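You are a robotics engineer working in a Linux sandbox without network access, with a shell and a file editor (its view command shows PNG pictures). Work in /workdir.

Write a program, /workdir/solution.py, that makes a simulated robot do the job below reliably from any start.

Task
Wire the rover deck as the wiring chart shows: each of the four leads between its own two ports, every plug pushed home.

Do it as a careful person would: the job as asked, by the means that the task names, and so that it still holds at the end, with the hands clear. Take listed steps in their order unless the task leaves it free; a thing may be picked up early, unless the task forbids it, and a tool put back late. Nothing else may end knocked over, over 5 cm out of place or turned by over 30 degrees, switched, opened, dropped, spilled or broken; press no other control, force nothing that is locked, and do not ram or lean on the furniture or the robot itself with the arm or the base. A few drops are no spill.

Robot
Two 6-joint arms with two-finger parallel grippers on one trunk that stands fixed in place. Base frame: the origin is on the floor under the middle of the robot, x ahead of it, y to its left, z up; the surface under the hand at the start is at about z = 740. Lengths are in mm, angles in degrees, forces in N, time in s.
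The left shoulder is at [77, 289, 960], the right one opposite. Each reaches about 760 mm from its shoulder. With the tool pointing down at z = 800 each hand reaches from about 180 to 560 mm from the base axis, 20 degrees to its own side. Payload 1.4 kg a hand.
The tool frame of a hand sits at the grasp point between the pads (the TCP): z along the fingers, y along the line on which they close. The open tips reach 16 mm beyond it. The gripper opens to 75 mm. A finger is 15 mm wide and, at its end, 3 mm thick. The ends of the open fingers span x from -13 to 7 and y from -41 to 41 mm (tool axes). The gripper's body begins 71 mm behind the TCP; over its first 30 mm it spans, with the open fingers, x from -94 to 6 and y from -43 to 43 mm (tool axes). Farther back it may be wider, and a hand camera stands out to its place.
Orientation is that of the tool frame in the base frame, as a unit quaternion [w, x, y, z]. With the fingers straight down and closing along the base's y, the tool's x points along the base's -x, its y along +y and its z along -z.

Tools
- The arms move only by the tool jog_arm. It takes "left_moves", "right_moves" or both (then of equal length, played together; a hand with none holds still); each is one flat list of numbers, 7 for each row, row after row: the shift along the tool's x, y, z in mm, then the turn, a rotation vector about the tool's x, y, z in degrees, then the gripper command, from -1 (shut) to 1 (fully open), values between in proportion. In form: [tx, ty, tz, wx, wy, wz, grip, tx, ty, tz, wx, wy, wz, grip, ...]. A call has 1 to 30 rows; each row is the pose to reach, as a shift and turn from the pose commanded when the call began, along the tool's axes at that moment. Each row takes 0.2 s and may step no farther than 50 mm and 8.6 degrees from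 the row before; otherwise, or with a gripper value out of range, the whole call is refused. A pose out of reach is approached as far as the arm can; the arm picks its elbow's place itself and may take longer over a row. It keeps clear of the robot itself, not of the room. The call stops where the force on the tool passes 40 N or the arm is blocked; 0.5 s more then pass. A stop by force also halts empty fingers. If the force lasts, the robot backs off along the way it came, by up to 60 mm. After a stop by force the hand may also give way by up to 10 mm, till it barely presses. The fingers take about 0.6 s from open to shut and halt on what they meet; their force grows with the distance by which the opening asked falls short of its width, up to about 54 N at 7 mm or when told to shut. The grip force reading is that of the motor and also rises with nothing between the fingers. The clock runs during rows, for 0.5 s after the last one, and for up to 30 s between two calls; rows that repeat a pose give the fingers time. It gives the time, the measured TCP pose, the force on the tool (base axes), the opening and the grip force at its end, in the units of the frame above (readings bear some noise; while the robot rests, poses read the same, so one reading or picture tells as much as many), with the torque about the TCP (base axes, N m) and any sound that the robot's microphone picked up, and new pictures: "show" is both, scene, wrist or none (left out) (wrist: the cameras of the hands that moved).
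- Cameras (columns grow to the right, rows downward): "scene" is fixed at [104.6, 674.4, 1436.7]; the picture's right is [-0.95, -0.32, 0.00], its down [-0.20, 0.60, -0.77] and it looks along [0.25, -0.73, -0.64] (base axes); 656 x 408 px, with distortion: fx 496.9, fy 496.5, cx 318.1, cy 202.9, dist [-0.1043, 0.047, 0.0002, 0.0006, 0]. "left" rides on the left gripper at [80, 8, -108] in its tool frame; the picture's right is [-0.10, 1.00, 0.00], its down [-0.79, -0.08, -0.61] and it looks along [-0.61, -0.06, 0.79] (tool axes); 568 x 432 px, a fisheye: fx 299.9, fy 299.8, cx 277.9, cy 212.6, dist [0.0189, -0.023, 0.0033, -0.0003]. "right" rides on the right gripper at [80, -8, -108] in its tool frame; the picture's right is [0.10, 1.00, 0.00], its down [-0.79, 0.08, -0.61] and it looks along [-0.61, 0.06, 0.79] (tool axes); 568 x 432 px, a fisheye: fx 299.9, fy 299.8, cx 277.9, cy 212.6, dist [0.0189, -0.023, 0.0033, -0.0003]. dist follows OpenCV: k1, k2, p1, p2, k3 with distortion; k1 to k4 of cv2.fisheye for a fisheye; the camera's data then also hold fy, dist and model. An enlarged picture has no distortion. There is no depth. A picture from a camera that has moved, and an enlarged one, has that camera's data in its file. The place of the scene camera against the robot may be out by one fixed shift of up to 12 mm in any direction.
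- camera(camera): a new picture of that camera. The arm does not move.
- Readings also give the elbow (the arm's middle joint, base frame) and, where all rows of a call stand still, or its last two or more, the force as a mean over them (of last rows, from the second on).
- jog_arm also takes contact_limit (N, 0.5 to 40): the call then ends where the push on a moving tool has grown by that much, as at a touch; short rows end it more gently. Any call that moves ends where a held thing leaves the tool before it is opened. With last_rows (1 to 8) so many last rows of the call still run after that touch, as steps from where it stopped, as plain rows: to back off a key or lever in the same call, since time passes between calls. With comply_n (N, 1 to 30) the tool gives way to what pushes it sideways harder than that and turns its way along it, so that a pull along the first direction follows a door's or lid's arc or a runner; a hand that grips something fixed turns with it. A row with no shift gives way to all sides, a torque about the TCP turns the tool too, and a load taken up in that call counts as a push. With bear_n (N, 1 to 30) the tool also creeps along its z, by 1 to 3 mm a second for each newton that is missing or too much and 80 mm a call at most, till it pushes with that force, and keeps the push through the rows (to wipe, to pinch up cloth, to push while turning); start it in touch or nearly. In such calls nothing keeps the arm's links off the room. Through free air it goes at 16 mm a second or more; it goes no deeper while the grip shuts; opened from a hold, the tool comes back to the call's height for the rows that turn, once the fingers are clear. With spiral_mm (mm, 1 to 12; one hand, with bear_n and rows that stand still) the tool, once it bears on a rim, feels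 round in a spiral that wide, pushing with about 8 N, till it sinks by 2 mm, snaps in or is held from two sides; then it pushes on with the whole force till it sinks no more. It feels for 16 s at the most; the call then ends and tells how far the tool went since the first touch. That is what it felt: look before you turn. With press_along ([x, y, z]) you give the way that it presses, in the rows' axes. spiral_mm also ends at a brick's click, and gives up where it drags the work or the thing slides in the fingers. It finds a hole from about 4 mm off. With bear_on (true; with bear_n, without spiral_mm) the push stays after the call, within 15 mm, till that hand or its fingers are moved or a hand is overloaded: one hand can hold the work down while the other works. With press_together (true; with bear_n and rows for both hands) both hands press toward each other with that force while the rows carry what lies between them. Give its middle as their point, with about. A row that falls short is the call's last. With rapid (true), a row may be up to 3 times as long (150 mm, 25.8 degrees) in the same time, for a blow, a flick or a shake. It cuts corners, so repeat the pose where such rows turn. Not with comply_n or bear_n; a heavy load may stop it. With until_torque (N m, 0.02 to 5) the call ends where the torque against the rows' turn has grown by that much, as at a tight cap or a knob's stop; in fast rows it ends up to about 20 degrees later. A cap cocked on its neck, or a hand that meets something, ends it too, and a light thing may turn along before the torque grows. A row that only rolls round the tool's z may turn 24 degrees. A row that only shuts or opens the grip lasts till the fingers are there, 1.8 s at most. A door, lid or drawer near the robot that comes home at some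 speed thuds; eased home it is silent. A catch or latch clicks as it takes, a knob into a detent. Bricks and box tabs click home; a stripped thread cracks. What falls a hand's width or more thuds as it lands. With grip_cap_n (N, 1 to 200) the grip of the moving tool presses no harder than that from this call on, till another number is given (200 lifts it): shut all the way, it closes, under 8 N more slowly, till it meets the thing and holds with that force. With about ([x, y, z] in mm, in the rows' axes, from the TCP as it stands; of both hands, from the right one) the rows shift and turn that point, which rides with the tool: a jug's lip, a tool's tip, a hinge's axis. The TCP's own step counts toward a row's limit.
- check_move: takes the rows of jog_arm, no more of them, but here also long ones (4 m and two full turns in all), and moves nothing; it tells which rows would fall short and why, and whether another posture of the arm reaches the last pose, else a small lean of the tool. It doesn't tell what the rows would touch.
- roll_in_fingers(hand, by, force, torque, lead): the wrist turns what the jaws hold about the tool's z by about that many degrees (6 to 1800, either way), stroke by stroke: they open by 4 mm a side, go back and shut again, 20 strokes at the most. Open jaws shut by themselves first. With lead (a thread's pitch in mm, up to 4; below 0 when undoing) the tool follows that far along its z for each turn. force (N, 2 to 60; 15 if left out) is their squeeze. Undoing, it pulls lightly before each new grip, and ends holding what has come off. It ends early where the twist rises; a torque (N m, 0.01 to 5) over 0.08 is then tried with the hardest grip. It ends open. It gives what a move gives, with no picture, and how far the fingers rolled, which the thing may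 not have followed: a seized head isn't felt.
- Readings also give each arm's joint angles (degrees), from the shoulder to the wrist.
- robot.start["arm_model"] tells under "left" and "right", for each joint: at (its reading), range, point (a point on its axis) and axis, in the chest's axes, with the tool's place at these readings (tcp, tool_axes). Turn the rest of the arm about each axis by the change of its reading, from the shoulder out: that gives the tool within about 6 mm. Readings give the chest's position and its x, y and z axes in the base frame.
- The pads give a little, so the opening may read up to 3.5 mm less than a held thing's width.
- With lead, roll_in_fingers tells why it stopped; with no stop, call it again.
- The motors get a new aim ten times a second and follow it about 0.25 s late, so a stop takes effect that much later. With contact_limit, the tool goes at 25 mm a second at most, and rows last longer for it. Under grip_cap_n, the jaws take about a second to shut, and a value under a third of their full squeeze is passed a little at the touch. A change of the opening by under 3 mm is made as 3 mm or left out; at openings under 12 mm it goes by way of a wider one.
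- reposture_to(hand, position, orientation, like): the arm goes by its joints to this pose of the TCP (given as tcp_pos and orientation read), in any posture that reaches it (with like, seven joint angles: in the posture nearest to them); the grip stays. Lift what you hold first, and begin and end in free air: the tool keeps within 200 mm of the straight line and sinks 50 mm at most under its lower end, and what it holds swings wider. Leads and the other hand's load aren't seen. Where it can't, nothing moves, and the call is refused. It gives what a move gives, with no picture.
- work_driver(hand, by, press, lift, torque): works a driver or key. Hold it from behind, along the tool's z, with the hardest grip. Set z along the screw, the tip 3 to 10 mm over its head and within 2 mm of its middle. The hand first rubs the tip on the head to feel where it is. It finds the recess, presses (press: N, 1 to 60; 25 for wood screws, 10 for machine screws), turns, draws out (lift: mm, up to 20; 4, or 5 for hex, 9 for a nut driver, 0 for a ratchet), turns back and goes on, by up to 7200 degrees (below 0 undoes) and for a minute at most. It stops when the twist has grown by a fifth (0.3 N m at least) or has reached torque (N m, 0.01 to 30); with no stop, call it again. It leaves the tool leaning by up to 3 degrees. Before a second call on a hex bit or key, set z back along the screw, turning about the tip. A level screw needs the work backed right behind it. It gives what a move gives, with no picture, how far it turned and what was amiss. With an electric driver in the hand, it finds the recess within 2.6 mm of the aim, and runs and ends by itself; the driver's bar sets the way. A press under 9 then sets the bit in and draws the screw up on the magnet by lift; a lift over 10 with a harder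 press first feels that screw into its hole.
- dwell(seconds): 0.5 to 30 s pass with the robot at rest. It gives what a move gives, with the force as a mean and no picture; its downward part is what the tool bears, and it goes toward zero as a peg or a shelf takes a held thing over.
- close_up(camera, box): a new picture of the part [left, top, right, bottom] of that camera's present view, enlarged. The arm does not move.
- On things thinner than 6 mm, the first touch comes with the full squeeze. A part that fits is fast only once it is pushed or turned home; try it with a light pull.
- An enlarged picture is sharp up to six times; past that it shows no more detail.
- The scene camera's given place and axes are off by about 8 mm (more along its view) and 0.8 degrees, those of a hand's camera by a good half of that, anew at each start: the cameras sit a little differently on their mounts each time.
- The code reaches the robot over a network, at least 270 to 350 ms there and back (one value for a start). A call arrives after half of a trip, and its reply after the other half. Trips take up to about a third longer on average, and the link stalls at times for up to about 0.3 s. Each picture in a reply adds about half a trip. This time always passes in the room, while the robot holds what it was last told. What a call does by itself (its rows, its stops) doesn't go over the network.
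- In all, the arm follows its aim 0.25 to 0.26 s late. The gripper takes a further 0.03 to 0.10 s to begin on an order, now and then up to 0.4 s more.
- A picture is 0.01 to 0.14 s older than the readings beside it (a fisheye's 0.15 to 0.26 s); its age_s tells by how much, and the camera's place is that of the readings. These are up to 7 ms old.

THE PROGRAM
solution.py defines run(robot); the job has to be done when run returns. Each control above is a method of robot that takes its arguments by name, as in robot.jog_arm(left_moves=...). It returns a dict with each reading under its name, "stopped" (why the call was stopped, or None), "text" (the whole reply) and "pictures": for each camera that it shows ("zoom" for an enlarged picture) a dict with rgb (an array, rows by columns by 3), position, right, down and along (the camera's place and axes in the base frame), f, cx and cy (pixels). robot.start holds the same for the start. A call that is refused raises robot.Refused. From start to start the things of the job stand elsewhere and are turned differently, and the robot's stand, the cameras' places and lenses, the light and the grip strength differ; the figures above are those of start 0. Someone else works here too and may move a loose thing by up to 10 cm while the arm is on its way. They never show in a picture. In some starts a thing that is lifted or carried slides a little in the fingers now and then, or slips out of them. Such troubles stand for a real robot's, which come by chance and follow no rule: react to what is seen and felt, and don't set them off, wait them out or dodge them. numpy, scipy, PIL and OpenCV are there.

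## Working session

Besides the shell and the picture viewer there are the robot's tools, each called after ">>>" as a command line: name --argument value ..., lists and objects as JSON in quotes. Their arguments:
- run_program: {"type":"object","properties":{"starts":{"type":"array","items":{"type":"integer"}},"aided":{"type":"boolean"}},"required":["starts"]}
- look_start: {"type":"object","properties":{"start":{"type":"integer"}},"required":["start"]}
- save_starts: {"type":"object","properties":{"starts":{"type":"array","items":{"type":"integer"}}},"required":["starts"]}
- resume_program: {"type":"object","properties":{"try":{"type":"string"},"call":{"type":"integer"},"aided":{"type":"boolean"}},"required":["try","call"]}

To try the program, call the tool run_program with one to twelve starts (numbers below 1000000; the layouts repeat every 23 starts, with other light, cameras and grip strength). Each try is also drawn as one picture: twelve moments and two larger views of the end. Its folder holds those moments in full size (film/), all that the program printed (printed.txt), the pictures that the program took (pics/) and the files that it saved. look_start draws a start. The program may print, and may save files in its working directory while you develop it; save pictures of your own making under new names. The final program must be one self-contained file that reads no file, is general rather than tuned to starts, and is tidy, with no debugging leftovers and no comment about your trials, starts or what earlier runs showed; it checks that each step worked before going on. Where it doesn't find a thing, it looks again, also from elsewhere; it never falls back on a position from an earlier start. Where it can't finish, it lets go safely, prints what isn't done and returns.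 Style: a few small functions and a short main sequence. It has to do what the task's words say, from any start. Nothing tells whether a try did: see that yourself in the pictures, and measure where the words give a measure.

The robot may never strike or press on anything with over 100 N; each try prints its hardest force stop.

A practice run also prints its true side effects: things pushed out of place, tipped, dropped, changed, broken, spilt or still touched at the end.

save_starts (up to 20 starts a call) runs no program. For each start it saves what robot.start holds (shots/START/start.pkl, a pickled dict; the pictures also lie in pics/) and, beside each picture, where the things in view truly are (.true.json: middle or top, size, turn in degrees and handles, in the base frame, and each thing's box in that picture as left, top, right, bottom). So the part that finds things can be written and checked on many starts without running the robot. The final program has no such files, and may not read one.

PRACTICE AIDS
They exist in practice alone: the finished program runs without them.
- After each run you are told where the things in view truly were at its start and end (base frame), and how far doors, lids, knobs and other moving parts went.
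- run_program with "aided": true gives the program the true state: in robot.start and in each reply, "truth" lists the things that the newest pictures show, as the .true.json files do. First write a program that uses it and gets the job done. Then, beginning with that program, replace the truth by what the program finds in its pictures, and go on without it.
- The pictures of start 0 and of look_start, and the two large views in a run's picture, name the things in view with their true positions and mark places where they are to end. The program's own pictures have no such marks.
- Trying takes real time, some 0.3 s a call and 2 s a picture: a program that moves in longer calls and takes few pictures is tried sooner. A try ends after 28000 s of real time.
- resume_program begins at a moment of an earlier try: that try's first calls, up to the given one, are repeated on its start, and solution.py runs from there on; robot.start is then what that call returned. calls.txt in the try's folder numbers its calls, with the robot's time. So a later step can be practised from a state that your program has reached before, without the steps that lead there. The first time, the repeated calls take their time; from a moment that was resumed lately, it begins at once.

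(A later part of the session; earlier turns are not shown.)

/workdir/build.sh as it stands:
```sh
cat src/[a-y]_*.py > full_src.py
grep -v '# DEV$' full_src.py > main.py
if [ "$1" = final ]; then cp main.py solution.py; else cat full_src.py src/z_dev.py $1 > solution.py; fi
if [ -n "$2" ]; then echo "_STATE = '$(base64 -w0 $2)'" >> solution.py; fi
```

```bash
cd /workdir && sh build.sh final && wc -l solution.py && sed -n 1,420p solution.py
```

```text
1343 solution.py
"""Wires the rover deck: four leads, eight plugs.

All places are in the deck's frame (mm, degrees): x into the port face, y to the left along it,
z up from the table. Each arm learns its own errors against that frame by reading the port labels.
A plug's frame sits in the front of its body, x along the nose: pushed home, it is its port's frame.
"""
import re
from contextlib import contextmanager, suppress
from functools import lru_cache
from itertools import islice, product

import cv2
import numpy as np
from numpy.linalg import inv, norm
from scipy.optimize import least_squares
from scipy.spatial.transform import Rotation


class Trouble(Exception):
    """A step did not work."""


def first(options, reason):
    """The first of the options; trouble if there is none."""
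    for option in options:
        return option
    raise Trouble(reason)


# ---------------------------------------------------------------- poses and pictures

def pose(shift=(0, 0, 0), turn=(0, 0, 0)):
    T = np.eye(4)
    T[:3, :3] = cv2.Rodrigues(np.radians(np.array(turn, float)))[0]
    T[:3, 3] = shift
    return T


def frame(origin, axes):
    T = pose(origin)
    T[:3, :3] = Rotation.from_matrix(np.transpose(axes)).as_matrix()
    return T


def parts(T):
    """Shift and rotation vector of a pose, as six numbers."""
    return np.r_[T[:3, 3], Rotation.from_matrix(T[:3, :3]).as_rotvec(degrees=True)]


def gap(A, B):
    """Shift and turn from pose A to pose B, in the outer axes."""
    return np.r_[B[:3, 3] - A[:3, 3], parts(B @ inv(A))[3:]]


def nudged(T, step):
    """Pose T shifted, and turned about its own origin, in the outer axes."""
    moved = pose(turn=step[3:]) @ T
    moved[:3, 3] = T[:3, 3] + step[:3]
    return moved


def apply(T, points):
    return np.asarray(points, float) @ T[:3, :3].T + T[:3, 3]


def hand_pose(place, heading, tilt):
    """Fingers pointing down, tilted forward by tilt toward the heading."""
    return pose(place, (0, 0, heading)) @ pose(turn=(0, 180 - tilt, 0))


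class View:
    """A picture with its lens; camera is where it was taken from, as well as is known."""

    def __init__(self, picture):
        self.rgb = np.asarray(picture["rgb"], np.float32)
        self.camera = frame(picture["position"], [picture[k] for k in ("right", "down", "along")])
        self.f = np.array([picture["f"], picture.get("fy", picture["f"])])
        self.centre = np.array([picture["cx"], picture["cy"]])
        self.fisheye = picture["dist"] if picture.get("model") == "fisheye" else None

    def project(self, points, camera=None):
        p = apply(inv(self.camera if camera is None else camera), points)
        if self.fisheye is None:
            return p[..., :2] / np.maximum(p[..., 2:], 1) * self.f + self.centre
        off = norm(p[..., :2], axis=-1, keepdims=True) + 1e-9
        angle = np.minimum(np.arctan2(off, p[..., 2:]), 1.5)
        bent = angle * np.polyval([*self.fisheye[::-1], 1], angle ** 2)
        return p[..., :2] / off * bent * self.f + self.centre

    def shows(self, point, margin=10):
        pixel = self.project(point)
        return (pixel > margin).all() and (pixel < np.array(self.rgb.shape[1::-1]) - margin).all()

    def colours(self, points):
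        """The colours seen toward a grid of points."""
        return self.sample(self.project(points))

    def sample(self, pixels):
        return cv2.remap(self.rgb, pixels.astype(np.float32), None, cv2.INTER_LINEAR, borderValue=(150,) * 3)


def grid(origin, across, down, width, height):
    """Points of a flat picture, width by height, about its middle."""
    u, v = np.meshgrid(np.arange(width) - (width - 1) / 2, np.arange(height) - (height - 1) / 2)
    return np.asarray(origin) + u[..., None] * np.asarray(across) + v[..., None] * np.asarray(down)


def peak(scores):
    """Best score of a template match, and its offset from the middle."""
    _, best, _, (x, y) = cv2.minMaxLoc(scores)
    if not (0 < x < scores.shape[1] - 1 and 0 < y < scores.shape[0] - 1):
        return 0, np.zeros(2)
    fine = [(a - c) / (2 * (a - 2 * b + c) - 1e-9) for a, b, c in (scores[y, x - 1:x + 2], scores[y - 1:y + 2, x])]
    return best, np.array([x, y]) + fine - (np.array(scores.shape[::-1]) - 1) / 2


# ---------------------------------------------------------------- the deck

TABLE = 740
PORT_HEIGHT = 36
LABEL_HEIGHT = PORT_HEIGHT + 14.7
ROUND, USB, JACK, NET = (6.6, 0), (13.4, 5.8), (4.4, 0), (13, 9)
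# name: (y, rim of the hole, size of the label's letters, light letters on dark)
PORTS = {
    "BATTERY: 12 V OUT": (262.5, ROUND, 4.54, False),
    "CAMERA: DATA": (175.1, USB, 5.9, False),
    "COMPUTER: 12 V IN": (100, ROUND, 5.72, False),
    "COMPUTER: USB A": (60, USB, 5.72, False),
    "COMPUTER: USB B": (20, USB, 5.72, False),
    "COMPUTER: SERIAL": (-20, JACK, 5.5, False),
    "COMPUTER: NET A": (-60, NET, 5.88, False),
    "COMPUTER: NET B": (-100, NET, 5.88, False),
    "DRIVER: SERIAL": (-171.8, JACK, 5.5, True),
    "SCANNER: NET": (-259.4, NET, 5.9, True),
}
# letter: (width, its strokes as x y x y ...), capitals being 69 high
FONT = {
    " ": (28, ""),
    "1": (56, "12 52 29 65 30 69 30 5|11 5 48 5"),
    "2": (56, "11 52 16 61 28 64 40 61 44 50 39 39 14 17 10 5 47 5"),
    "A": (72, "8 -2 36 70 64 -2|18 23 54 23"),
    "B": (72, "42 36 53 41 56 50 54 59 44 64 14 64 14 5 44 5 56 10 60 20 56 31 42 36 14 36"),
    "D": (72, "14 64 38 64 53 57 61 43 61 26 53 12 38 5 14 5 14 64"),
    "E": (67, "56 64 14 64 14 5 58 5|14 35 53 35"),
    "I": (28, "14 0 14 69"),
    "L": (61, "14 69 14 5 53 5"),
    "N": (72, "13 0 13 69 59 0 59 69"),
    "O": (78, "39 64 55 59 65 46 65 23 55 9 39 4 23 9 12 23 12 46 23 59 39 64"),
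    "R": (72, "14 0 14 64 44 64 55 58 59 48 55 37 44 32 14 32|43 32 63 -2"),
    "S": (67, "53 54 48 62 33 65 18 61 13 50 19 40 48 31 56 20 50 8 33 4 16 8 10 17"),
    "T": (61, "6 64 55 64|30 64 30 0"),
    "U": (72, "13 69 13 24 18 11 28 5 44 5 54 11 59 24 59 69"),
    "V": (67, "7 71 33 0 59 71"),
}
KERNING = {"AT": -7, "TA": -7, " A": -4}


def port_pose(port):
    return pose((0, PORTS[port][0], PORT_HEIGHT))


@lru_cache(None)
def lettering(text, height):
    """The text drawn height pixels high, and the offsets of its letters from its middle."""
    edges = np.cumsum([0] + [FONT[c][0] + KERNING.get(text[i:i + 2], 0) for i, c in enumerate(text)])
    edges = edges - edges[-1] / 2
    ink = np.zeros((600, 2400), np.uint8)
    for letter, x in zip(text, edges):
        for stroke in filter(None, FONT[letter][1].split("|")):
            line = np.array(stroke.split(), float).reshape(-1, 2)
            cv2.polylines(ink[161:440], [np.int32((line + [x, -34.5]) * [4, -4] + [1200, 139])], False, 255, 52)
    scale = height / 276
    width, rows = 2 * int(edges[-1] * 4 * scale + height / 4) + 1, 2 * int(0.75 * height) + 1
    ink = cv2.GaussianBlur(ink.astype(np.float32), (0, 0), 0.6 / scale)
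    shrink = np.array([[scale, 0, width // 2 - 1200 * scale], [0, scale, rows // 2 - 300 * scale]])
    middles = [(a + b) * 2 * scale for c, a, b in zip(text, edges, edges[1:]) if c != " "]
    return cv2.warpAffine(ink, shrink, (width, rows)), middles


@lru_cache(None)
def face_marks(fine):
    """(point, template, sign) of each label, or if fine of each letter and each rim (sign 0)."""
    marks, scale = [], 6 if fine else 2.5
    for name, (y, (wide, high), size, light) in PORTS.items():
        label, middles = lettering(name.split(": ")[1], size * scale)
        point, sign = np.array([0, y + 0.2, LABEL_HEIGHT]), 1 if light else -1
        if not fine:
            marks.append((point, label, sign))
            continue
        middle = (np.array(label.shape[::-1]) - 1) / 2
        for x in middles:
            letter = cv2.getRectSubPix(label, (31, len(label)), (middle[0] + x, middle[1]))
            marks.append((point - [0, x / scale, 0], letter, sign))
        width, rows = int((wide + 3) * scale), int(((high or wide) + 3) * scale)
        u, v = np.abs(grid((0, 0), (1, 0), (0, 1), width, rows)).T / scale
        off = np.maximum(u - wide / 2, v - high / 2) if high else np.hypot(u, v) - wide / 2
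        marks.append((np.array([0, y, PORT_HEIGHT]), np.exp(-off.T ** 2 / 0.32).astype(np.float32), 0))
    return scale, marks


def match_marks(view, fine, reach):
    """Points of the port face found within reach of where they are expected, and their pixels."""
    scale, marks = face_marks(fine)
    points, pixels = [], []
    for point, template, sign in marks:
        if not view.shows(point):
            continue
        rows, width = np.array(template.shape) + 2 * int(reach * scale)
        grey = view.colours(grid(point, (0, -1 / scale, 0), (0, 0, -1 / scale), width, rows)).mean(2)
        grey = sign * grey if sign else np.hypot(cv2.Sobel(grey, -1, 1, 0), cv2.Sobel(grey, -1, 0, 1))
        score, offset = peak(cv2.matchTemplate(grey, template, cv2.TM_CCOEFF_NORMED))
        if score > (0.78 if fine and sign else 0.6):
            points.append(point)
            pixels.append(view.project(point - np.r_[0, offset / scale]))
    return np.array(points), np.array(pixels)


def fit_camera(view, points, pixels, slack, noise):
    """Moves view.camera, by about slack, till the points fall on their pixels. Gives the inliers."""
    pivot = pose(points.mean(0))

    def moved(x):
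        return pivot @ pose(x[:3], x[3:]) @ inv(pivot) @ view.camera

    def misses(x):
        return np.r_[(view.project(points, moved(x)) - pixels).ravel() / noise, x / slack]

    x = least_squares(misses, np.zeros(6), loss="soft_l1").x
    x = least_squares(misses, x, loss="cauchy", f_scale=2).x
    view.camera = moved(x)
    return points[norm(view.project(points) - pixels, axis=1) < 3 * noise]


def register(view, doubt, least):
    """Corrects view.camera, thought right to doubt mm, by the port labels, if it finds at least that many marks."""
    before, found = view.camera, []
    slack = np.array([1, 1, 1, 0.2, 0.2, 0.2]) * doubt
    rough = [(False, doubt + 3, 2), (False, 8, 1)] if doubt > 6 else [(False, doubt, 1), (True, 4, 1)]
    for fine, reach, noise in rough + [(True, 2, 0.4), (True, 1, 0.3)]:
        points, pixels = match_marks(view, fine, reach)
        found = fit_camera(view, points, pixels, slack, noise) if len(points) else []
    if len(found) < least:
        view.camera = before
    return len(found) >= least


# ---------------------------------------------------------------- the arms

JOINTS = [0, 1, 3, 4, 5, 6]
FINGERTIPS = pose((6, 0, 16))                             # the point between their rear corners, from the TCP
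FINGER_SPAN = 77                                          # between the middles of the open tips
STIFFNESS = np.radians([80, 80, 80, 10, 10, 10])          # N m per degree that a joint trails its aim
FRICTION = np.array([0.25, 0.6, 0.5, 0.45, 0.35, 0.4])     # degrees that it trails when running free
RUN_UP = np.array([0.7, 0.6, 0.6, 0.9, 0.8, 0.8])
# How far the arm's errors may go: base shift, joint offsets, sag of three joints, hand shift and turn.
ERROR_SIZES = np.r_[60, 60, 10, 15, [2] * 5, [1] * 3, [1] * 3, [0.4] * 3]


class Arm:
    """One arm. Its poses are those of the fingertips, in the deck's frame."""

    stops = 0       # a stop of either arm makes the robot forget the commanded pose of both

    def __init__(self, robot, side):
        self.robot, self.side, self.outward = robot, side, 1 if side == "left" else -1
        model, chest = robot.start["arm_model"][side], np.array(robot.start["chest position"])
        self.zero, self.limits = np.array(model["at"])[JOINTS], np.array(model["range"])[JOINTS].T
        self.pivots, self.axes = np.array(model["point"])[JOINTS] + chest, np.array(model["axis"])[JOINTS]
        self.home = frame(model["tcp"] + chest, model["tool_axes"])
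        self.lens = View(robot.start["pictures"][side])
        self.mount = inv(self.home) @ self.lens.camera
        self.eye = inv(FINGERTIPS) @ self.mount
        self.base, self.errors, self.sightings = pose((0, 0, -TABLE)), np.zeros(len(ERROR_SIZES)), []
        self.q = self.aim = self.zero
        self.rest = self.angles(hand_pose((270, 340 * self.outward, 190), 0, 0))
        self.opening, self.anchored, self.snapped = 75, None, False
        self.read(robot.start)

    def chain(self, q):
        """The TCP in the robot's frame, and each joint's effect on it per degree."""
        T, pivots, axes = np.eye(4), [], []
        for pivot, axis, angle in zip(self.pivots, self.axes, q - self.zero):
            pivots.append(apply(T, pivot))
            axes.append(T[:3, :3] @ axis)
            turn = pose(turn=axis * angle)
            turn[:3, 3] = pivot - turn[:3, :3] @ pivot
            T = T @ turn
        T = T @ self.home
        return T, np.hstack([np.radians(np.cross(axes, T[:3, 3] - pivots)), axes]).T

    def unchain(self, tcp, q):
        """The joint angles near q for a TCP, or None."""
        weight = np.array([1, 1, 1, 3, 3, 3])
        for _ in range(40):
            T, effect = self.chain(q)
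            miss, effect = gap(T, tcp) * weight, effect * weight[:, None]
            if norm(miss) < 0.02:
                return q
            step = np.linalg.solve(effect.T @ effect + 0.02 * np.eye(6), effect.T @ miss)
            q = np.clip(q + step * min(1, 20 / np.abs(step).max()), *self.limits)
        return None

    def flaws(self, q, errors):
        """What the errors add before the joints, to them, and after them."""
        sag = np.r_[0, errors[9:12] * self.chain(q)[1][2, 1:4] / 5, 0, 0]
        return pose(errors[:3]) @ self.base, errors[3:9] + sag, FINGERTIPS @ pose(errors[12:15], errors[15:])

    def place(self, q, errors=None):
        before, offsets, after = self.flaws(q, self.errors if errors is None else errors)
        return before @ self.chain(q + offsets)[0] @ after

    def angles(self, T, near=None):
        """The joint readings at which the hand truly stands at T, or None."""
        q = self.q if near is None else near
        for _ in range(2):
            before, offsets, after = self.flaws(q, self.errors)
            q = self.unchain(inv(before) @ T @ inv(after), q + offsets)
            if q is None:
                return None
            q = q - offsets
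        return q

    @property
    def hand(self):
        return self.place(self.q)

    def learn(self, view):
        """Refits the arm's errors with one more registered view, which counts the most."""
        self.sightings.append((view.q, view.camera @ inv(self.eye)))

        def misses(errors):
            off = [gap(self.place(q, errors), seen) / [0.7, 1, 0.6, 0.15, 0.3, 0.2] for q, seen in self.sightings]
            return np.r_[np.ravel(off), 2 * off[-1], errors / ERROR_SIZES]

        self.errors = least_squares(misses, self.errors, x_scale=ERROR_SIZES, max_nfev=6).x

    def read(self, reply):
        tcp = pose(reply[self.side + "_tcp_pos"])
        tcp[:3, :3] = Rotation.from_quat(np.roll(reply[self.side + "_orientation"], -1)).as_matrix()
        rough = np.array(reply[self.side + "_joint angles"])[JOINTS]
        exact = self.unchain(tcp, rough)
        self.q = rough if exact is None else exact
        self.width = reply[self.side + "_grip_width"]
        self.force = np.array(reply[self.side + "_contact_force"])

    def ask(self, control, **arguments):
        try:
            return getattr(self.robot, control)(**arguments)
        except self.robot.Refused as refusal:
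            self.halt(refusal)

    def halt(self, reason):
        self.aim, Arm.stops = self.q, Arm.stops + 1
        raise Trouble(f"the {self.side} arm halted: {reason}")

    def play(self, goals, rapid=False):
        """Sends joint aims, one a row, or more rows where a step is too long for one."""
        aims = [self.aim]
        for goal in np.clip(goals, self.limits[0] + 1, self.limits[1] - 1):
            step = gap(self.chain(aims[-1])[0], self.chain(goal)[0]) / (3 if rapid else 1)
            aims += list(np.linspace(aims[-1], goal, int(max(norm(step[:3]) / 46, norm(step[3:]) / 8.2)) + 2)[1:])
        for row in range(1, len(aims), 30):
            origin, rows = inv(self.chain(self.aim)[0]), []
            for self.aim in aims[row:row + 30]:
                rows += [*parts(origin @ self.chain(self.aim)[0]), self.opening / 37.5 - 1]
            reply = self.ask("jog_arm", **{self.side + "_moves": [float(x) for x in rows]}, rapid=rapid)
            self.read(reply)
            for sound in re.findall("snap|pop", reply["text"].partition("heard:")[2].partition("\n")[0]):
                self.snapped = sound == "snap"
            if reply["stopped"] or "out of reach" in reply["text"]:
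                self.halt(reply["stopped"] or "a row fell short")

    def anchor(self):
        """In free air: makes the robot's commanded pose the aim again, as rows count from it."""
        if self.anchored != Arm.stops:
            tcp = self.chain(self.aim)[0]
            turn = np.roll(Rotation.from_matrix(tcp[:3, :3]).as_quat(), 1)
            self.read(self.ask("reposture_to", hand=self.side, position=tcp[:3, 3].tolist(),
                               orientation=turn.tolist(), like=np.insert(self.aim, 2, 0).tolist()))
            self.anchored = Arm.stops

    def glide(self, goals, pace=35):
        """Runs the aim through joint angles, pace mm a row at most."""
        aims, last = [], self.aim
        for goal in goals:
            step = gap(self.chain(last)[0], self.chain(goal)[0])
            rows = int(max(norm(step[:3]) / pace, np.abs(goal - last).max() / 5, norm(step[3:]) / 7)) + 1
            aims += list(np.linspace(last, goal, rows + 1)[1:])
            last = goal
        self.play(aims)

    def go(self, *goals, pace=35):
        """Moves the hand through poses, in straight lines where the joints allow."""
        path, T = [self.q], self.hand
        for goal in goals:
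            end = self.reach(goal, path[-1])
            step = gap(T, goal)
            count = int(max(norm(step[:3]) / pace, np.abs(end - path[-1]).max() / 6)) + 1
            for share, q in zip(np.linspace(0, 1, count + 1)[1:], np.linspace(path[-1], end, count + 1)[1:]):
                between = self.place(q)
                between[:3, 3] = T[:3, 3] + share * step[:3]
                straight = self.angles(between, q)
                path.append(q if straight is None else straight)
            T = goal
        self.glide([q + FRICTION * np.clip((q - last) / 0.2, -1, 1) for last, q in zip(path, path[1:])], pace * 1.3)

    def approach(self, start, near, end, pace=8):
        """Moves through three close poses so that each joint ends on a known side of its friction."""
        start, near, end = (self.reach(T) for T in (start, near, end))
        way = np.where(end > start, 1, -1)
        start = near - way * np.maximum(way * (near - start), RUN_UP)
        self.glide([start - way * FRICTION, start - way * FRICTION, near + way * FRICTION, end + way * FRICTION], pace)

    def pressing(self, point, force):
        """How far the aims must lie beyond the joints for a point of the hand to press with a force."""
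        levers = [apply(self.place(self.q + step) - self.place(self.q - step), point) for step in np.eye(6) / 2]
        return np.degrees(np.dot(levers, force)) / 1000 / STIFFNESS

    def reach(self, T, near=None):
        postures = (self.angles(T, seed) for seed in (near, self.rest))
```

```bash
cd /workdir && sed -n 420,880p solution.py
```

```text
        postures = (self.angles(T, seed) for seed in (near, self.rest))
        return first((q for q in postures if q is not None), f"the {self.side} arm can't reach that far")

    def clears_trunk(self, T):
        """Whether the robot's own check lets the hand down to T, with room to spare."""
        origin, tcp = inv(self.chain(self.aim)[0]), self.chain(self.reach(T, self.rest))[0]
        rows = [float(x) for up in (50, 0) for x in (*parts(origin @ pose((-12, 0, up)) @ tcp), 0)]
        return "would meet" not in self.ask("check_move", **{self.side + "_moves": rows})["text"]

    def grip(self, opening):
        self.opening = opening
        self.play([self.aim] * 2)

    def seen(self, picture):
        view = View(picture)
        q = self.unchain(view.camera @ inv(self.mount), self.q)
        view.q = self.q if q is None else q
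        view.camera = self.place(view.q) @ self.eye
        return view

    def look(self):
        return self.seen(self.ask("camera", camera=self.side)["pictures"][self.side])

    def zoom(self, point, half):
        """A close-up of half pixels to each side of a point."""
        size = np.array(self.lens.rgb.shape[1::-1])
        middle = np.clip(self.lens.project(point, self.hand @ self.eye), half, size - half)
        box = [int(x) for x in (*(middle - half), *(middle + half))]
        return self.seen(self.ask("close_up", camera=self.side, box=box)["pictures"]["zoom"])


# ---------------------------------------------------------------- getting the bearings

HUES = {"red": 0, "yellow": 47, "green": 138, "blue": 220}
HUE_RANGES = {"red": 16, "yellow": 16, "green": 30, "blue": 20}


def coloured(rgb, colour, least=0.4, leeway=0):
    """Where a picture has a lead's colour, with at least that saturation."""
    hue, saturation, value = cv2.split(cv2.cvtColor(rgb, cv2.COLOR_RGB2HSV))
    near = np.abs((hue - HUES[colour] + 180) % 360 - 180) < HUE_RANGES[colour] + leeway
    if colour == "yellow":      # the table is yellowish too, most of all in shade, and bright light pales the plug
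        least = 0.4 + 0.45 * least - 0.2 * np.clip((rgb[..., 1] - 150) / 80, 0, 1)
    return near & (saturation > least) & (saturation * value > 12)


def thick_blobs(mask, width):
    """Pixel lists (x, y) of the parts of a mask that are at least width pixels thick, largest first."""
    disc = cv2.getStructuringElement(cv2.MORPH_ELLIPSE, (width, width))
    count, labels = cv2.connectedComponents(cv2.morphologyEx(mask.astype(np.uint8), cv2.MORPH_OPEN, disc))
    return sorted((np.argwhere(labels == i)[:, ::-1] for i in range(1, count)), key=len, reverse=True)


def rough_deck(view, robot_frame):
    """The deck's pose before the robot, from the battery, driver and scanner, or None."""
    points = grid((540, 0, 35), (0, -2, 0), (-2, 0, 0), 500, 130)
    rgb, seen, known = view.colours(apply(robot_frame, points)), [], []
    for colour, y in (("yellow", 262), ("red", -172), ("blue", -259)):
        for blob in thick_blobs(coloured(rgb, colour), 15)[:1]:
            spots = points[blob[:, 1], blob[:, 0]]
            front = spots[spots[:, 0] < spots[:, 0].min() + 50]
            seen.append(complex(front[:, 0].min() + 20, front[:, 1].mean()))
            known.append(complex(0, y))
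    if len(seen) < 2:
        return None
    seen, known = np.array(seen), np.array(known)
    turn = np.angle(np.vdot(known - known.mean(), seen - seen.mean())) if np.ptp(known.imag) > 200 else 0
    origin = seen.mean() - known.mean() * np.exp(1j * turn)
    return pose((origin.real, origin.imag, 0), (0, 0, np.degrees(turn)))


def first_fix(view):
    """Registers a view whose distance from the deck is little known."""
    guess, tried = view.camera, []
    for scale in (1, 0.94, 1.06, 0.88, 1.13, 0.82, 1.2):
        view.camera = nudged(guess, np.r_[(scale - 1) * (guess[:3, 3] - [0, 0, LABEL_HEIGHT]), 0, 0, 0])
        tried.append((len(match_marks(view, False, 45)[0]), view.camera))
    for _, view.camera in sorted(tried, key=lambda t: -t[0])[:3]:
        if register(view, 42, 14):
            return True
    return False


def fingertips(view, eye):
    """The point between the open fingertips in the camera's axes, or None."""
    tips = inv(eye)
    across = tips[:3, 1]
    down = np.cross(across, tips[:3, 3])
    down *= np.sign(down @ tips[:3, 2]) / norm(down)
    view.camera, rays = np.eye(4), []
    for side in (1, -1):
        points = grid(tips[:3, 3] + side * FINGER_SPAN / 2 * across, across / 10, down / 10, 300, 440)
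        rgb = cv2.GaussianBlur(view.colours(points), (0, 0), 1.2)
        value = rgb.max(2)
        dark = (value < np.percentile(value, [0.5, 70]).mean()) & (np.ptp(rgb, axis=2) < 30)
        blobs = [blob for blob in thick_blobs(dark, 9) if blob[:, 1].min() == 0]
        if not blobs:
            return None
        end = blobs[0][blobs[0][:, 1] > blobs[0][:, 1].max() - 8]
        if end[:, 1].max() > 430 or np.ptp(end[:, 0]) > 45:
            return None
        rays.append(points[end[:, 1].max(), round(end[:, 0].mean())])
    ranges, miss = np.linalg.lstsq(np.transpose([rays[0], -rays[1]]), across * FINGER_SPAN, rcond=None)[:2]
    return ranges @ rays / 2 if miss[0] < 4 else None


def raised(T, height):
    return pose((0, 0, height)) @ T


def travel(arm, goal, height):
    """Goes to the goal with the fingertips that high on the way, or as high as the arm gets them."""
    arm.anchor()
    way = []
    for end in (arm.hand, goal):
        above = (raised(end, up) for up in np.arange(height - end[2, 3], 5, -10))
        way += islice((T for T in above if arm.angles(T) is not None), 1)
    arm.go(*way, goal)


def park(arm):
    """Lifts the hand and takes it out to its own side."""
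    if np.abs(arm.q - arm.rest).max() > 3:
        travel(arm, arm.place(arm.rest), 110)


def find_fingers(arm):
    """Measures where the camera sits against the fingertips, with the bare table behind them."""
    brightest, last = 0, None
    arm.anchor()
    for x, y in ((280, 150), (300, 110), (270, 70), (290, 190), (310, 50), (260, 120)):
        arm.go(hand_pose((x, y * arm.outward, 130), 0, 0))
        view = arm.zoom(arm.hand[:3, 3], 112)
        view.rgb = brightest = np.maximum(view.rgb, brightest)
        tips = fingertips(view, arm.eye)
        if tips is not None and last is not None and norm(tips - last) < 0.7:
            arm.eye = pose(-apply(arm.eye, tips)) @ arm.eye
            return
        last = tips
    raise Trouble(f"the {arm.side} camera doesn't show the fingertips")


def find_deck(arm):
    """Finds the deck and from then on takes its frame as the arm's."""
    robot_frame = arm.base
    for x, y, z in ((330, 60, 170), (300, 0, 150), (350, 130, 190), (280, 80, 210)):
        arm.go(arm.base @ inv(robot_frame) @ hand_pose((x, y * arm.outward, z), 0, 22))
        deck = rough_deck(arm.look(), arm.base @ inv(robot_frame))
        if deck is None:
            continue
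        arm.base = inv(deck) @ robot_frame
        arm.go(hand_pose((-140, 20 * arm.outward, 125), 0, 28))
        view = arm.zoom((0, 0, LABEL_HEIGHT), 100)
        if first_fix(view):
            arm.learn(view)
            return
    raise Trouble(f"the {arm.side} camera doesn't show the deck")


def get_bearings(arm):
    """Learns the arm's errors from views of the labels in several postures."""
    find_fingers(arm)
    find_deck(arm)
    for x, y, z, heading, tilt in ((-70, 20, 90, 0, 35), (-80, 70, 85, -45, 25), (-110, 110, 110, 35, 20),
                                   (-60, 210, 80, 0, 35)):
        goal = hand_pose((x, y * arm.outward, z), heading * arm.outward, tilt)
        if arm.angles(goal) is not None:
            arm.go(goal)
            view = arm.zoom((0, goal[1, 3] - x * np.tan(np.radians(heading * arm.outward)) / 2, LABEL_HEIGHT), 120)
            if register(view, 14, 14):
                arm.learn(view)
    park(arm)


# ---------------------------------------------------------------- seeing the plugs

# colour: (width and height of the body, length of the nose)
PLUGS = {"red": (13, 13, 9), "blue": (17, 12, 9), "green": (12, 12, 14), "yellow": (16, 14, 13)}
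FLAT_NOSED = ("blue", "yellow")
BODY, CORD = 28, 5      # length of the body, thickness of the cord
MIDDLE = np.array([-BODY / 2, 0, 0])


@lru_cache(None)
def plug_shape(colour):
    """Corners of a plug's body and of its strain relief."""
    core = np.array(PLUGS[colour][:2]) / 2 - 2.8
    turns = np.radians([quarter + step for quarter in range(0, 360, 90) for step in (0.01, 30, 60, 89.99)])
    ring = np.c_[np.cos(turns), np.sin(turns)]

    def section(x, radius, core=0):
        return np.c_[np.full(len(ring), x), np.sign(ring) * core + ring * radius]

    body = [section(x, radius, core) for x, radius in ((0, 1.25), (-1.5, 2.75), (1.5 - BODY, 2.75), (-BODY, 1.25))]
    return np.vstack(body), np.vstack([section(-BODY, 4.2), section(-BODY - 9, 3)])


def outline(view, plug, shape):
    """Points of a plug, in its frame, that make its outline in a view, with their outward normals."""
    pixels = [view.project(apply(plug, part)).astype(np.float32) for part in shape]
    hulls = [cv2.convexHull(part, returnPoints=False).ravel() for part in pixels]
    points, normals = [], []
    for part, flat, hull, other in zip(shape, pixels, hulls, (pixels[1][hulls[1]], pixels[0][hulls[0]])):
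        spacing = cv2.arcLength(pixels[0][hulls[0]], True) / 130
        for a, b in zip(hull, np.roll(hull, -1)):
            edge = flat[b] - flat[a]
            count = int(norm(edge) / spacing + 0.5)
            for share in (np.arange(count) + 0.5) / max(count, 1):
                point = part[a] + share * (part[b] - part[a])
                free = cv2.pointPolygonTest(other, tuple(map(float, flat[a] + share * edge)), True) < -spacing / 2
                if free and (point[0] > part[-1, 0] or part is shape[0] or abs(point[1]) > 2.7):
                    points.append(point)
                    normals.append(np.array([edge[1], -edge[0]]) / norm(edge))
    return np.array(points), np.array(normals)


def colour_edges(view, colour, pixels, normals, reach):
    """How far along each normal the colour ends, or nan."""
    steps = np.arange(-reach - 5, reach + 5.1, 0.5)
    along = normals[:, ::-1] * [1, -1]
    lines = pixels[:, None] + steps[:, None] * normals[:, None]
    rgb = np.mean([view.sample(lines + side * along[:, None]) for side in (-1.5, -0.5, 0.5, 1.5)], axis=0)
    inside = cv2.blur(coloured(rgb, colour, 0.25, leeway=7).astype(np.float32), (6, 1))
    ends = np.pad(inside[:, :-6] - inside[:, 6:], ((0, 0), (3, 3)))
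    tint = cv2.cvtColor(np.float32([[[HUES[colour], 1, 1]]]), cv2.COLOR_HSV2RGB).ravel()
    fall = -np.gradient(cv2.GaussianBlur(rgb @ (tint - tint.mean()), (9, 1), 1.6), axis=1)
    offsets = np.full(len(pixels), np.nan)
    for i, end in enumerate((ends - 0.2 * np.abs(steps) / reach).argmax(1)):
        if ends[i, end] > 0.7 and 6 < end < len(steps) - 7:
            weights = np.maximum(fall[i, end - 6:end + 7] - 0.4 * fall[i, end - 6:end + 7].max(), 1e-9)
            offsets[i] = weights @ steps[end - 6:end + 7] / weights.sum()
    return offsets


def fit_plug(view, colour, guess, slack, reaches=(3, 2, 1.2, 0.8, 0.5, 0.4), pivot=MIDDLE):
    """A plug's pose by its outline, within about slack of the guess, and the share of the outline that fits."""
    per_mm = view.f[0] / norm(apply(guess, MIDDLE) - view.camera[:3, 3])

    def moved(x):
        return guess @ pose(pivot) @ pose(x[:3], x[3:]) @ inv(pose(pivot))

    def misses(x):
        return ((view.project(apply(moved(x), points)) - edges) * normals).sum(1) / per_mm

    x = np.zeros(6)
    for reach in reaches:
        points, normals = outline(view, moved(x), plug_shape(colour))
        pixels = view.project(apply(moved(x), points))
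        edges = pixels + colour_edges(view, colour, pixels, normals, round(reach * per_mm) + 1)[:, None] * normals
        effect = np.nan_to_num([misses(x + step) - misses(x) for step in np.eye(6) / 20]) * 20
        for _ in range(4):
            off = np.nan_to_num(misses(x))
            weighted = effect / ((0.3 * reach) ** 2 + off ** 2) / 4
            x -= np.linalg.solve(weighted @ effect.T + np.diag(slack ** -2.0), weighted @ off + x / slack ** 2)
    return moved(x), np.mean(np.abs(misses(x)) < 0.25)


def match_plug(view, colour, guesses, reach):
    """(score, pose) of the guesses, each shifted across the line of sight to where the colour fits it best."""
    middle = apply(guesses[0], MIDDLE)
    eye = view.camera[:3, 3]
    along = (middle - eye) / norm(middle - eye)
    across = np.cross(view.camera[:3, 1], along)
    axes = np.array([across, np.cross(along, across)]) / norm(across)
    size = 2 * (int(reach) + 30) + 1
    mask = coloured(view.colours(grid(middle, *(axes / 2), 2 * size, 2 * size)), colour, 0.3).astype(np.float32)
    found = []
    for guess in guesses:
        shadow = np.zeros((122, 122), np.uint8)
        for part in plug_shape(colour):
            rays = apply(guess, part) - eye
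            flat = (rays * norm(middle - eye) / (rays @ along)[:, None]) @ axes.T
            cv2.fillConvexPoly(shadow, cv2.convexHull(np.int32(flat * 2 + 61)), 1)
        border = cv2.dilate(shadow, np.ones((13, 13))) - shadow
        template = np.float32(shadow / shadow.sum() - border / border.sum())
        _, score, _, spot = cv2.minMaxLoc(cv2.matchTemplate(mask, template, cv2.TM_CCORR))
        found.append((score, nudged(guess, np.r_[(np.array(spot) / 2 - int(reach)) @ axes, 0, 0, 0])))
    return sorted(found, key=lambda f: -f[0])


def heading_of(T):
    return np.degrees(np.arctan2(T[1, 0], T[0, 0]))


def lying(colour, middle, heading, roll=0):
    """The pose of a plug that lies on the table."""
    return pose((*middle[:2], PLUGS[colour][1] / 2), (0, 0, heading)) @ pose(-MIDDLE, (roll, 0, 0))


def sight_plug(view, colour, guesses, reach):
    """The pose of a loose plug within reach of the guesses, or None."""
    fits = []
    for _, guess in match_plug(view, colour, guesses, reach)[:3]:
        fits.append(fit_plug(view, colour, guess, np.array([4, 4, 3, 2, 2, 10])))
        if fits[-1][1] > 0.85:
            break
    if max(share for _, share in fits) < 0.85:
        start = max(fits, key=lambda fit: fit[1])[0]
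        for roll in (0, 30, -30, 90) if colour in FLAT_NOSED else (0, 30, -30):
            plug, share = fit_plug(view, colour, start @ pose(turn=(roll, 0, 0)), np.array([4, 4, 6, 15, 10, 10]))
            fits.append((plug, share - 0.08))
    plug, share = max(fits, key=lambda fit: fit[1])
    return plug if share > 0.5 else None


def sight_again(view, colour, plug, reach, turns=(0, -15, 15)):
    plug = sight_plug(view, colour, [plug @ pose(MIDDLE, (0, 0, turn)) @ pose(-MIDDLE) for turn in turns], reach)
    if plug is None:
        raise Trouble(f"the {colour} plug is not where it was")
    return plug


def at_height(view, plug, point, height):
    """The plug slid along the line of sight, where a picture tells least, till a point of it is that high."""
    sight = apply(plug, point) - view.camera[:3, 3]
    return pose(sight * (height - apply(plug, point)[2]) / sight[2]) @ plug


def level(plug):
    """The plug's pose without its roll."""
    pitch = -np.degrees(np.arcsin(plug[2, 0]))
    return pose(plug[:3, 3], (0, 0, heading_of(plug))) @ pose(turn=(0, pitch if abs(pitch) > 4 else 0, 0))


def roll_of(plug):
    """By how much a plug stands on an edge."""
    roll = (np.degrees(np.arctan2(plug[2, 1], plug[2, 2])) + 45) % 90 - 45
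    return roll if abs(roll) > 12 else 0


def on_its_side(colour, plug):
    return colour in FLAT_NOSED and abs(float(plug[2, 1])) > 0.7


# ---------------------------------------------------------------- finding plugs and choosing a grip

# The wiring chart. colour: (left port, right port)
LEADS = {
    "red": ("BATTERY: 12 V OUT", "COMPUTER: 12 V IN"),
    "blue": ("CAMERA: DATA", "COMPUTER: USB B"),
    "green": ("COMPUTER: SERIAL", "DRIVER: SERIAL"),
    "yellow": ("COMPUTER: NET A", "SCANNER: NET"),
}
COLOURS = {port: colour for colour, ports in LEADS.items() for port in ports}
# The devices' ports from the outside in, then the computer's from the inside out: so few loops cover loose plugs.
ORDER = sorted(COLOURS, key=lambda port: abs(PORTS[port][0]) * (1 if port.startswith("COMPUTER") else -1))
EDGE = -250         # of the table, toward the robot
TABLETOP = grid((-175, 0, 6), (0, -1, 0), (-1, 0, 0), 860, 370)
# Where a hand looks at the table from: (x, outward y, outward heading)
LOOKOUTS = ((-150, 230, 0), (-150, 20, -50), (-200, 320, -40), (-110, 120, 30), (-220, 60, 0))
# How a hand looks down on a plug: (its tilt, how far its camera stays behind the plug)
OVERHEAD = ((-15, 0), (-5, 25), (5, 50), (15, 75), (25, 110), (33, 140), (40, 180))
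# What stands on the deck: (front, middle y, half width, top)
BLOCKS = [(-6, 0, 320, 14), (0, 0, 305, 62), (0, 175, 42, 83), (6, -259, 45, 82), (30, 0, 120, 75)]


def take_turn(arms, arm):
    """Gets the other arm out of this one's way."""
    park(arms[arm is arms[0]])
    return arm


def nearest_first(arms, y):
    return sorted(arms, key=lambda arm: -arm.outward * (y - arm.base[1, 3]))


def in_reach(arm, hand, above=60):
    """Whether the arm reaches a pose, and the way to it from above, with room to spare in its joints."""
    q = arm.angles(hand, arm.rest)
    if q is None or np.any((q < arm.limits[0] + 4) | (q > arm.limits[1] - 4)) or q[2] > 158:
        return False
    return arm.angles(raised(hand, above), q) is not None


def seen_on(view, colour, port, point):
    """Whether a point is seen in line with the plug in a port."""
    corners = np.vstack(plug_shape(colour)) * [1.1, 1.3, 1.3]
    hull = cv2.convexHull(view.project(apply(port_pose(port), corners)).astype(np.float32))
    return cv2.pointPolygonTest(hull, tuple(map(float, view.project(point))), False) >= 0


def add_plugs(arm, view, colour, plugs, wired):
    """Adds the loose plugs of a colour that a view shows."""
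    for blob in thick_blobs(coloured(view.colours(TABLETOP), colour, 0.3), 9)[:6]:
        spot, known = TABLETOP[blob[:, 1], blob[:, 0]].mean(0), [apply(plug, MIDDLE) for plug in plugs]
        if (len(plugs) == len(free_ports(colour, wired)) or not 60 < len(blob) < 2500 or spot[0] > -3
                or any(norm(spot - other) < 18 for other in known)
                or any(seen_on(view, colour, port, spot) for port in LEADS[colour] if port in wired)):
            continue
        close = arm.zoom(spot, 30)
        plug = sight_plug(close, colour, [lying(colour, spot, heading) for heading in range(0, 360, 15)], 12)
        if plug is not None:
            plug = at_height(close, plug, MIDDLE, PLUGS[colour][1] / 2)
            if all(norm(apply(plug, MIDDLE) - other) > 20 for other in known):
                plugs.append(plug)


def free_ports(colour, wired):
    return [port for port in LEADS[colour] if port not in wired]


def find_plugs(arms, colour, wired):
    """The loose plugs of a lead, and the points of the table that leads cover."""
    plugs, clutter = [], []
    order = nearest_first(arms, np.mean([PORTS[port][0] for port in LEADS[colour]]))
    for lookouts, arm in product((LOOKOUTS[:2], LOOKOUTS[2:]), order):
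        for x, y, heading in lookouts:
            hand = hand_pose((x, y * arm.outward, 170), heading * arm.outward, 0)
            if not in_reach(arm, hand, 0):
                continue
            travel(take_turn(arms, arm), hand, 110)
            view = arm.look()
            clutter += [TABLETOP[coloured(view.colours(TABLETOP), other)][::5] for other in PLUGS]
            add_plugs(arm, view, colour, plugs, wired)
            if len(plugs) == len(free_ports(colour, wired)):
                return plugs, np.vstack(clutter)
    return plugs, np.vstack(clutter)


def tried_on(plug, tried):
    """The grips that were tried on a plug where it still lies."""
    return [grip for place, grip in tried if norm(gap(place, plug)[:3]) < 12]


def pair_up(plugs, ports, tried):
    """(plug, port) so that the lead stays uncrossed, in the order in which to try them."""
    on_right = [any(apply(inv(plug), apply(other, MIDDLE))[1] > 1 for other in plugs) for plug in plugs]
    pairs = [(plug, ports[-1 if right else 0]) for plug, right in zip(plugs, on_right)]
    return sorted(pairs, key=lambda pair: (len(tried_on(pair[0], tried)) // 2, ORDER.index(pair[1])))


def go_over(arms, point, height):
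    """Brings a camera straight above a point, or as near to that as it gets. Gives its arm."""
    for (tilt, behind), arm, heading in product(OVERHEAD, nearest_first(arms, point[1]), (0, -45, -90, 45)):
        hand = hand_pose((0, 0, height), heading * arm.outward, tilt)
        hand[:2, 3] = point[:2] - (hand @ arm.eye)[:2, 3] + hand[:2, 0] * behind
        if in_reach(arm, hand, 0) and take_turn(arms, arm).clears_trunk(hand):
            arm.opening = 75
            travel(arm, hand, 100)
            return arm
    raise Trouble("no camera gets over the lead")


def other_leads(view, colour, points, own):
    """The points at which a lead is seen, but for this colour where it is expected."""
    rgb = view.colours(points)
    seen = np.any([coloured(rgb, other) & (~own | (other != colour)) for other in PLUGS], axis=0)
    return points[seen & (points[..., 0] < -4)]


def look_down(arms, colour, plug):
    """Looks at a plug from above. Gives its pose, and the points round it that other leads cover."""
    view = go_over(arms, apply(plug, MIDDLE), 95).zoom(apply(plug, MIDDLE), 75)
    plug = sight_again(view, colour, plug, 20, (0, -15, 15, 180, 165, 195))
    around = grid((-20, 0, 0), (1, 0, 0), (0, 1, 0), 80, 50)
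    own = np.abs(around[..., 1]) <= 2.5 + np.where(around[..., 0] > -BODY - 3, PLUGS[colour][0] / 2, 4)
    return plug, other_leads(view, colour, apply(level(plug), around), own)


def is_clear(hand, opening, wired, margin):
    """Whether the fingers and the camera keep off the deck and off the plugs in it."""
```

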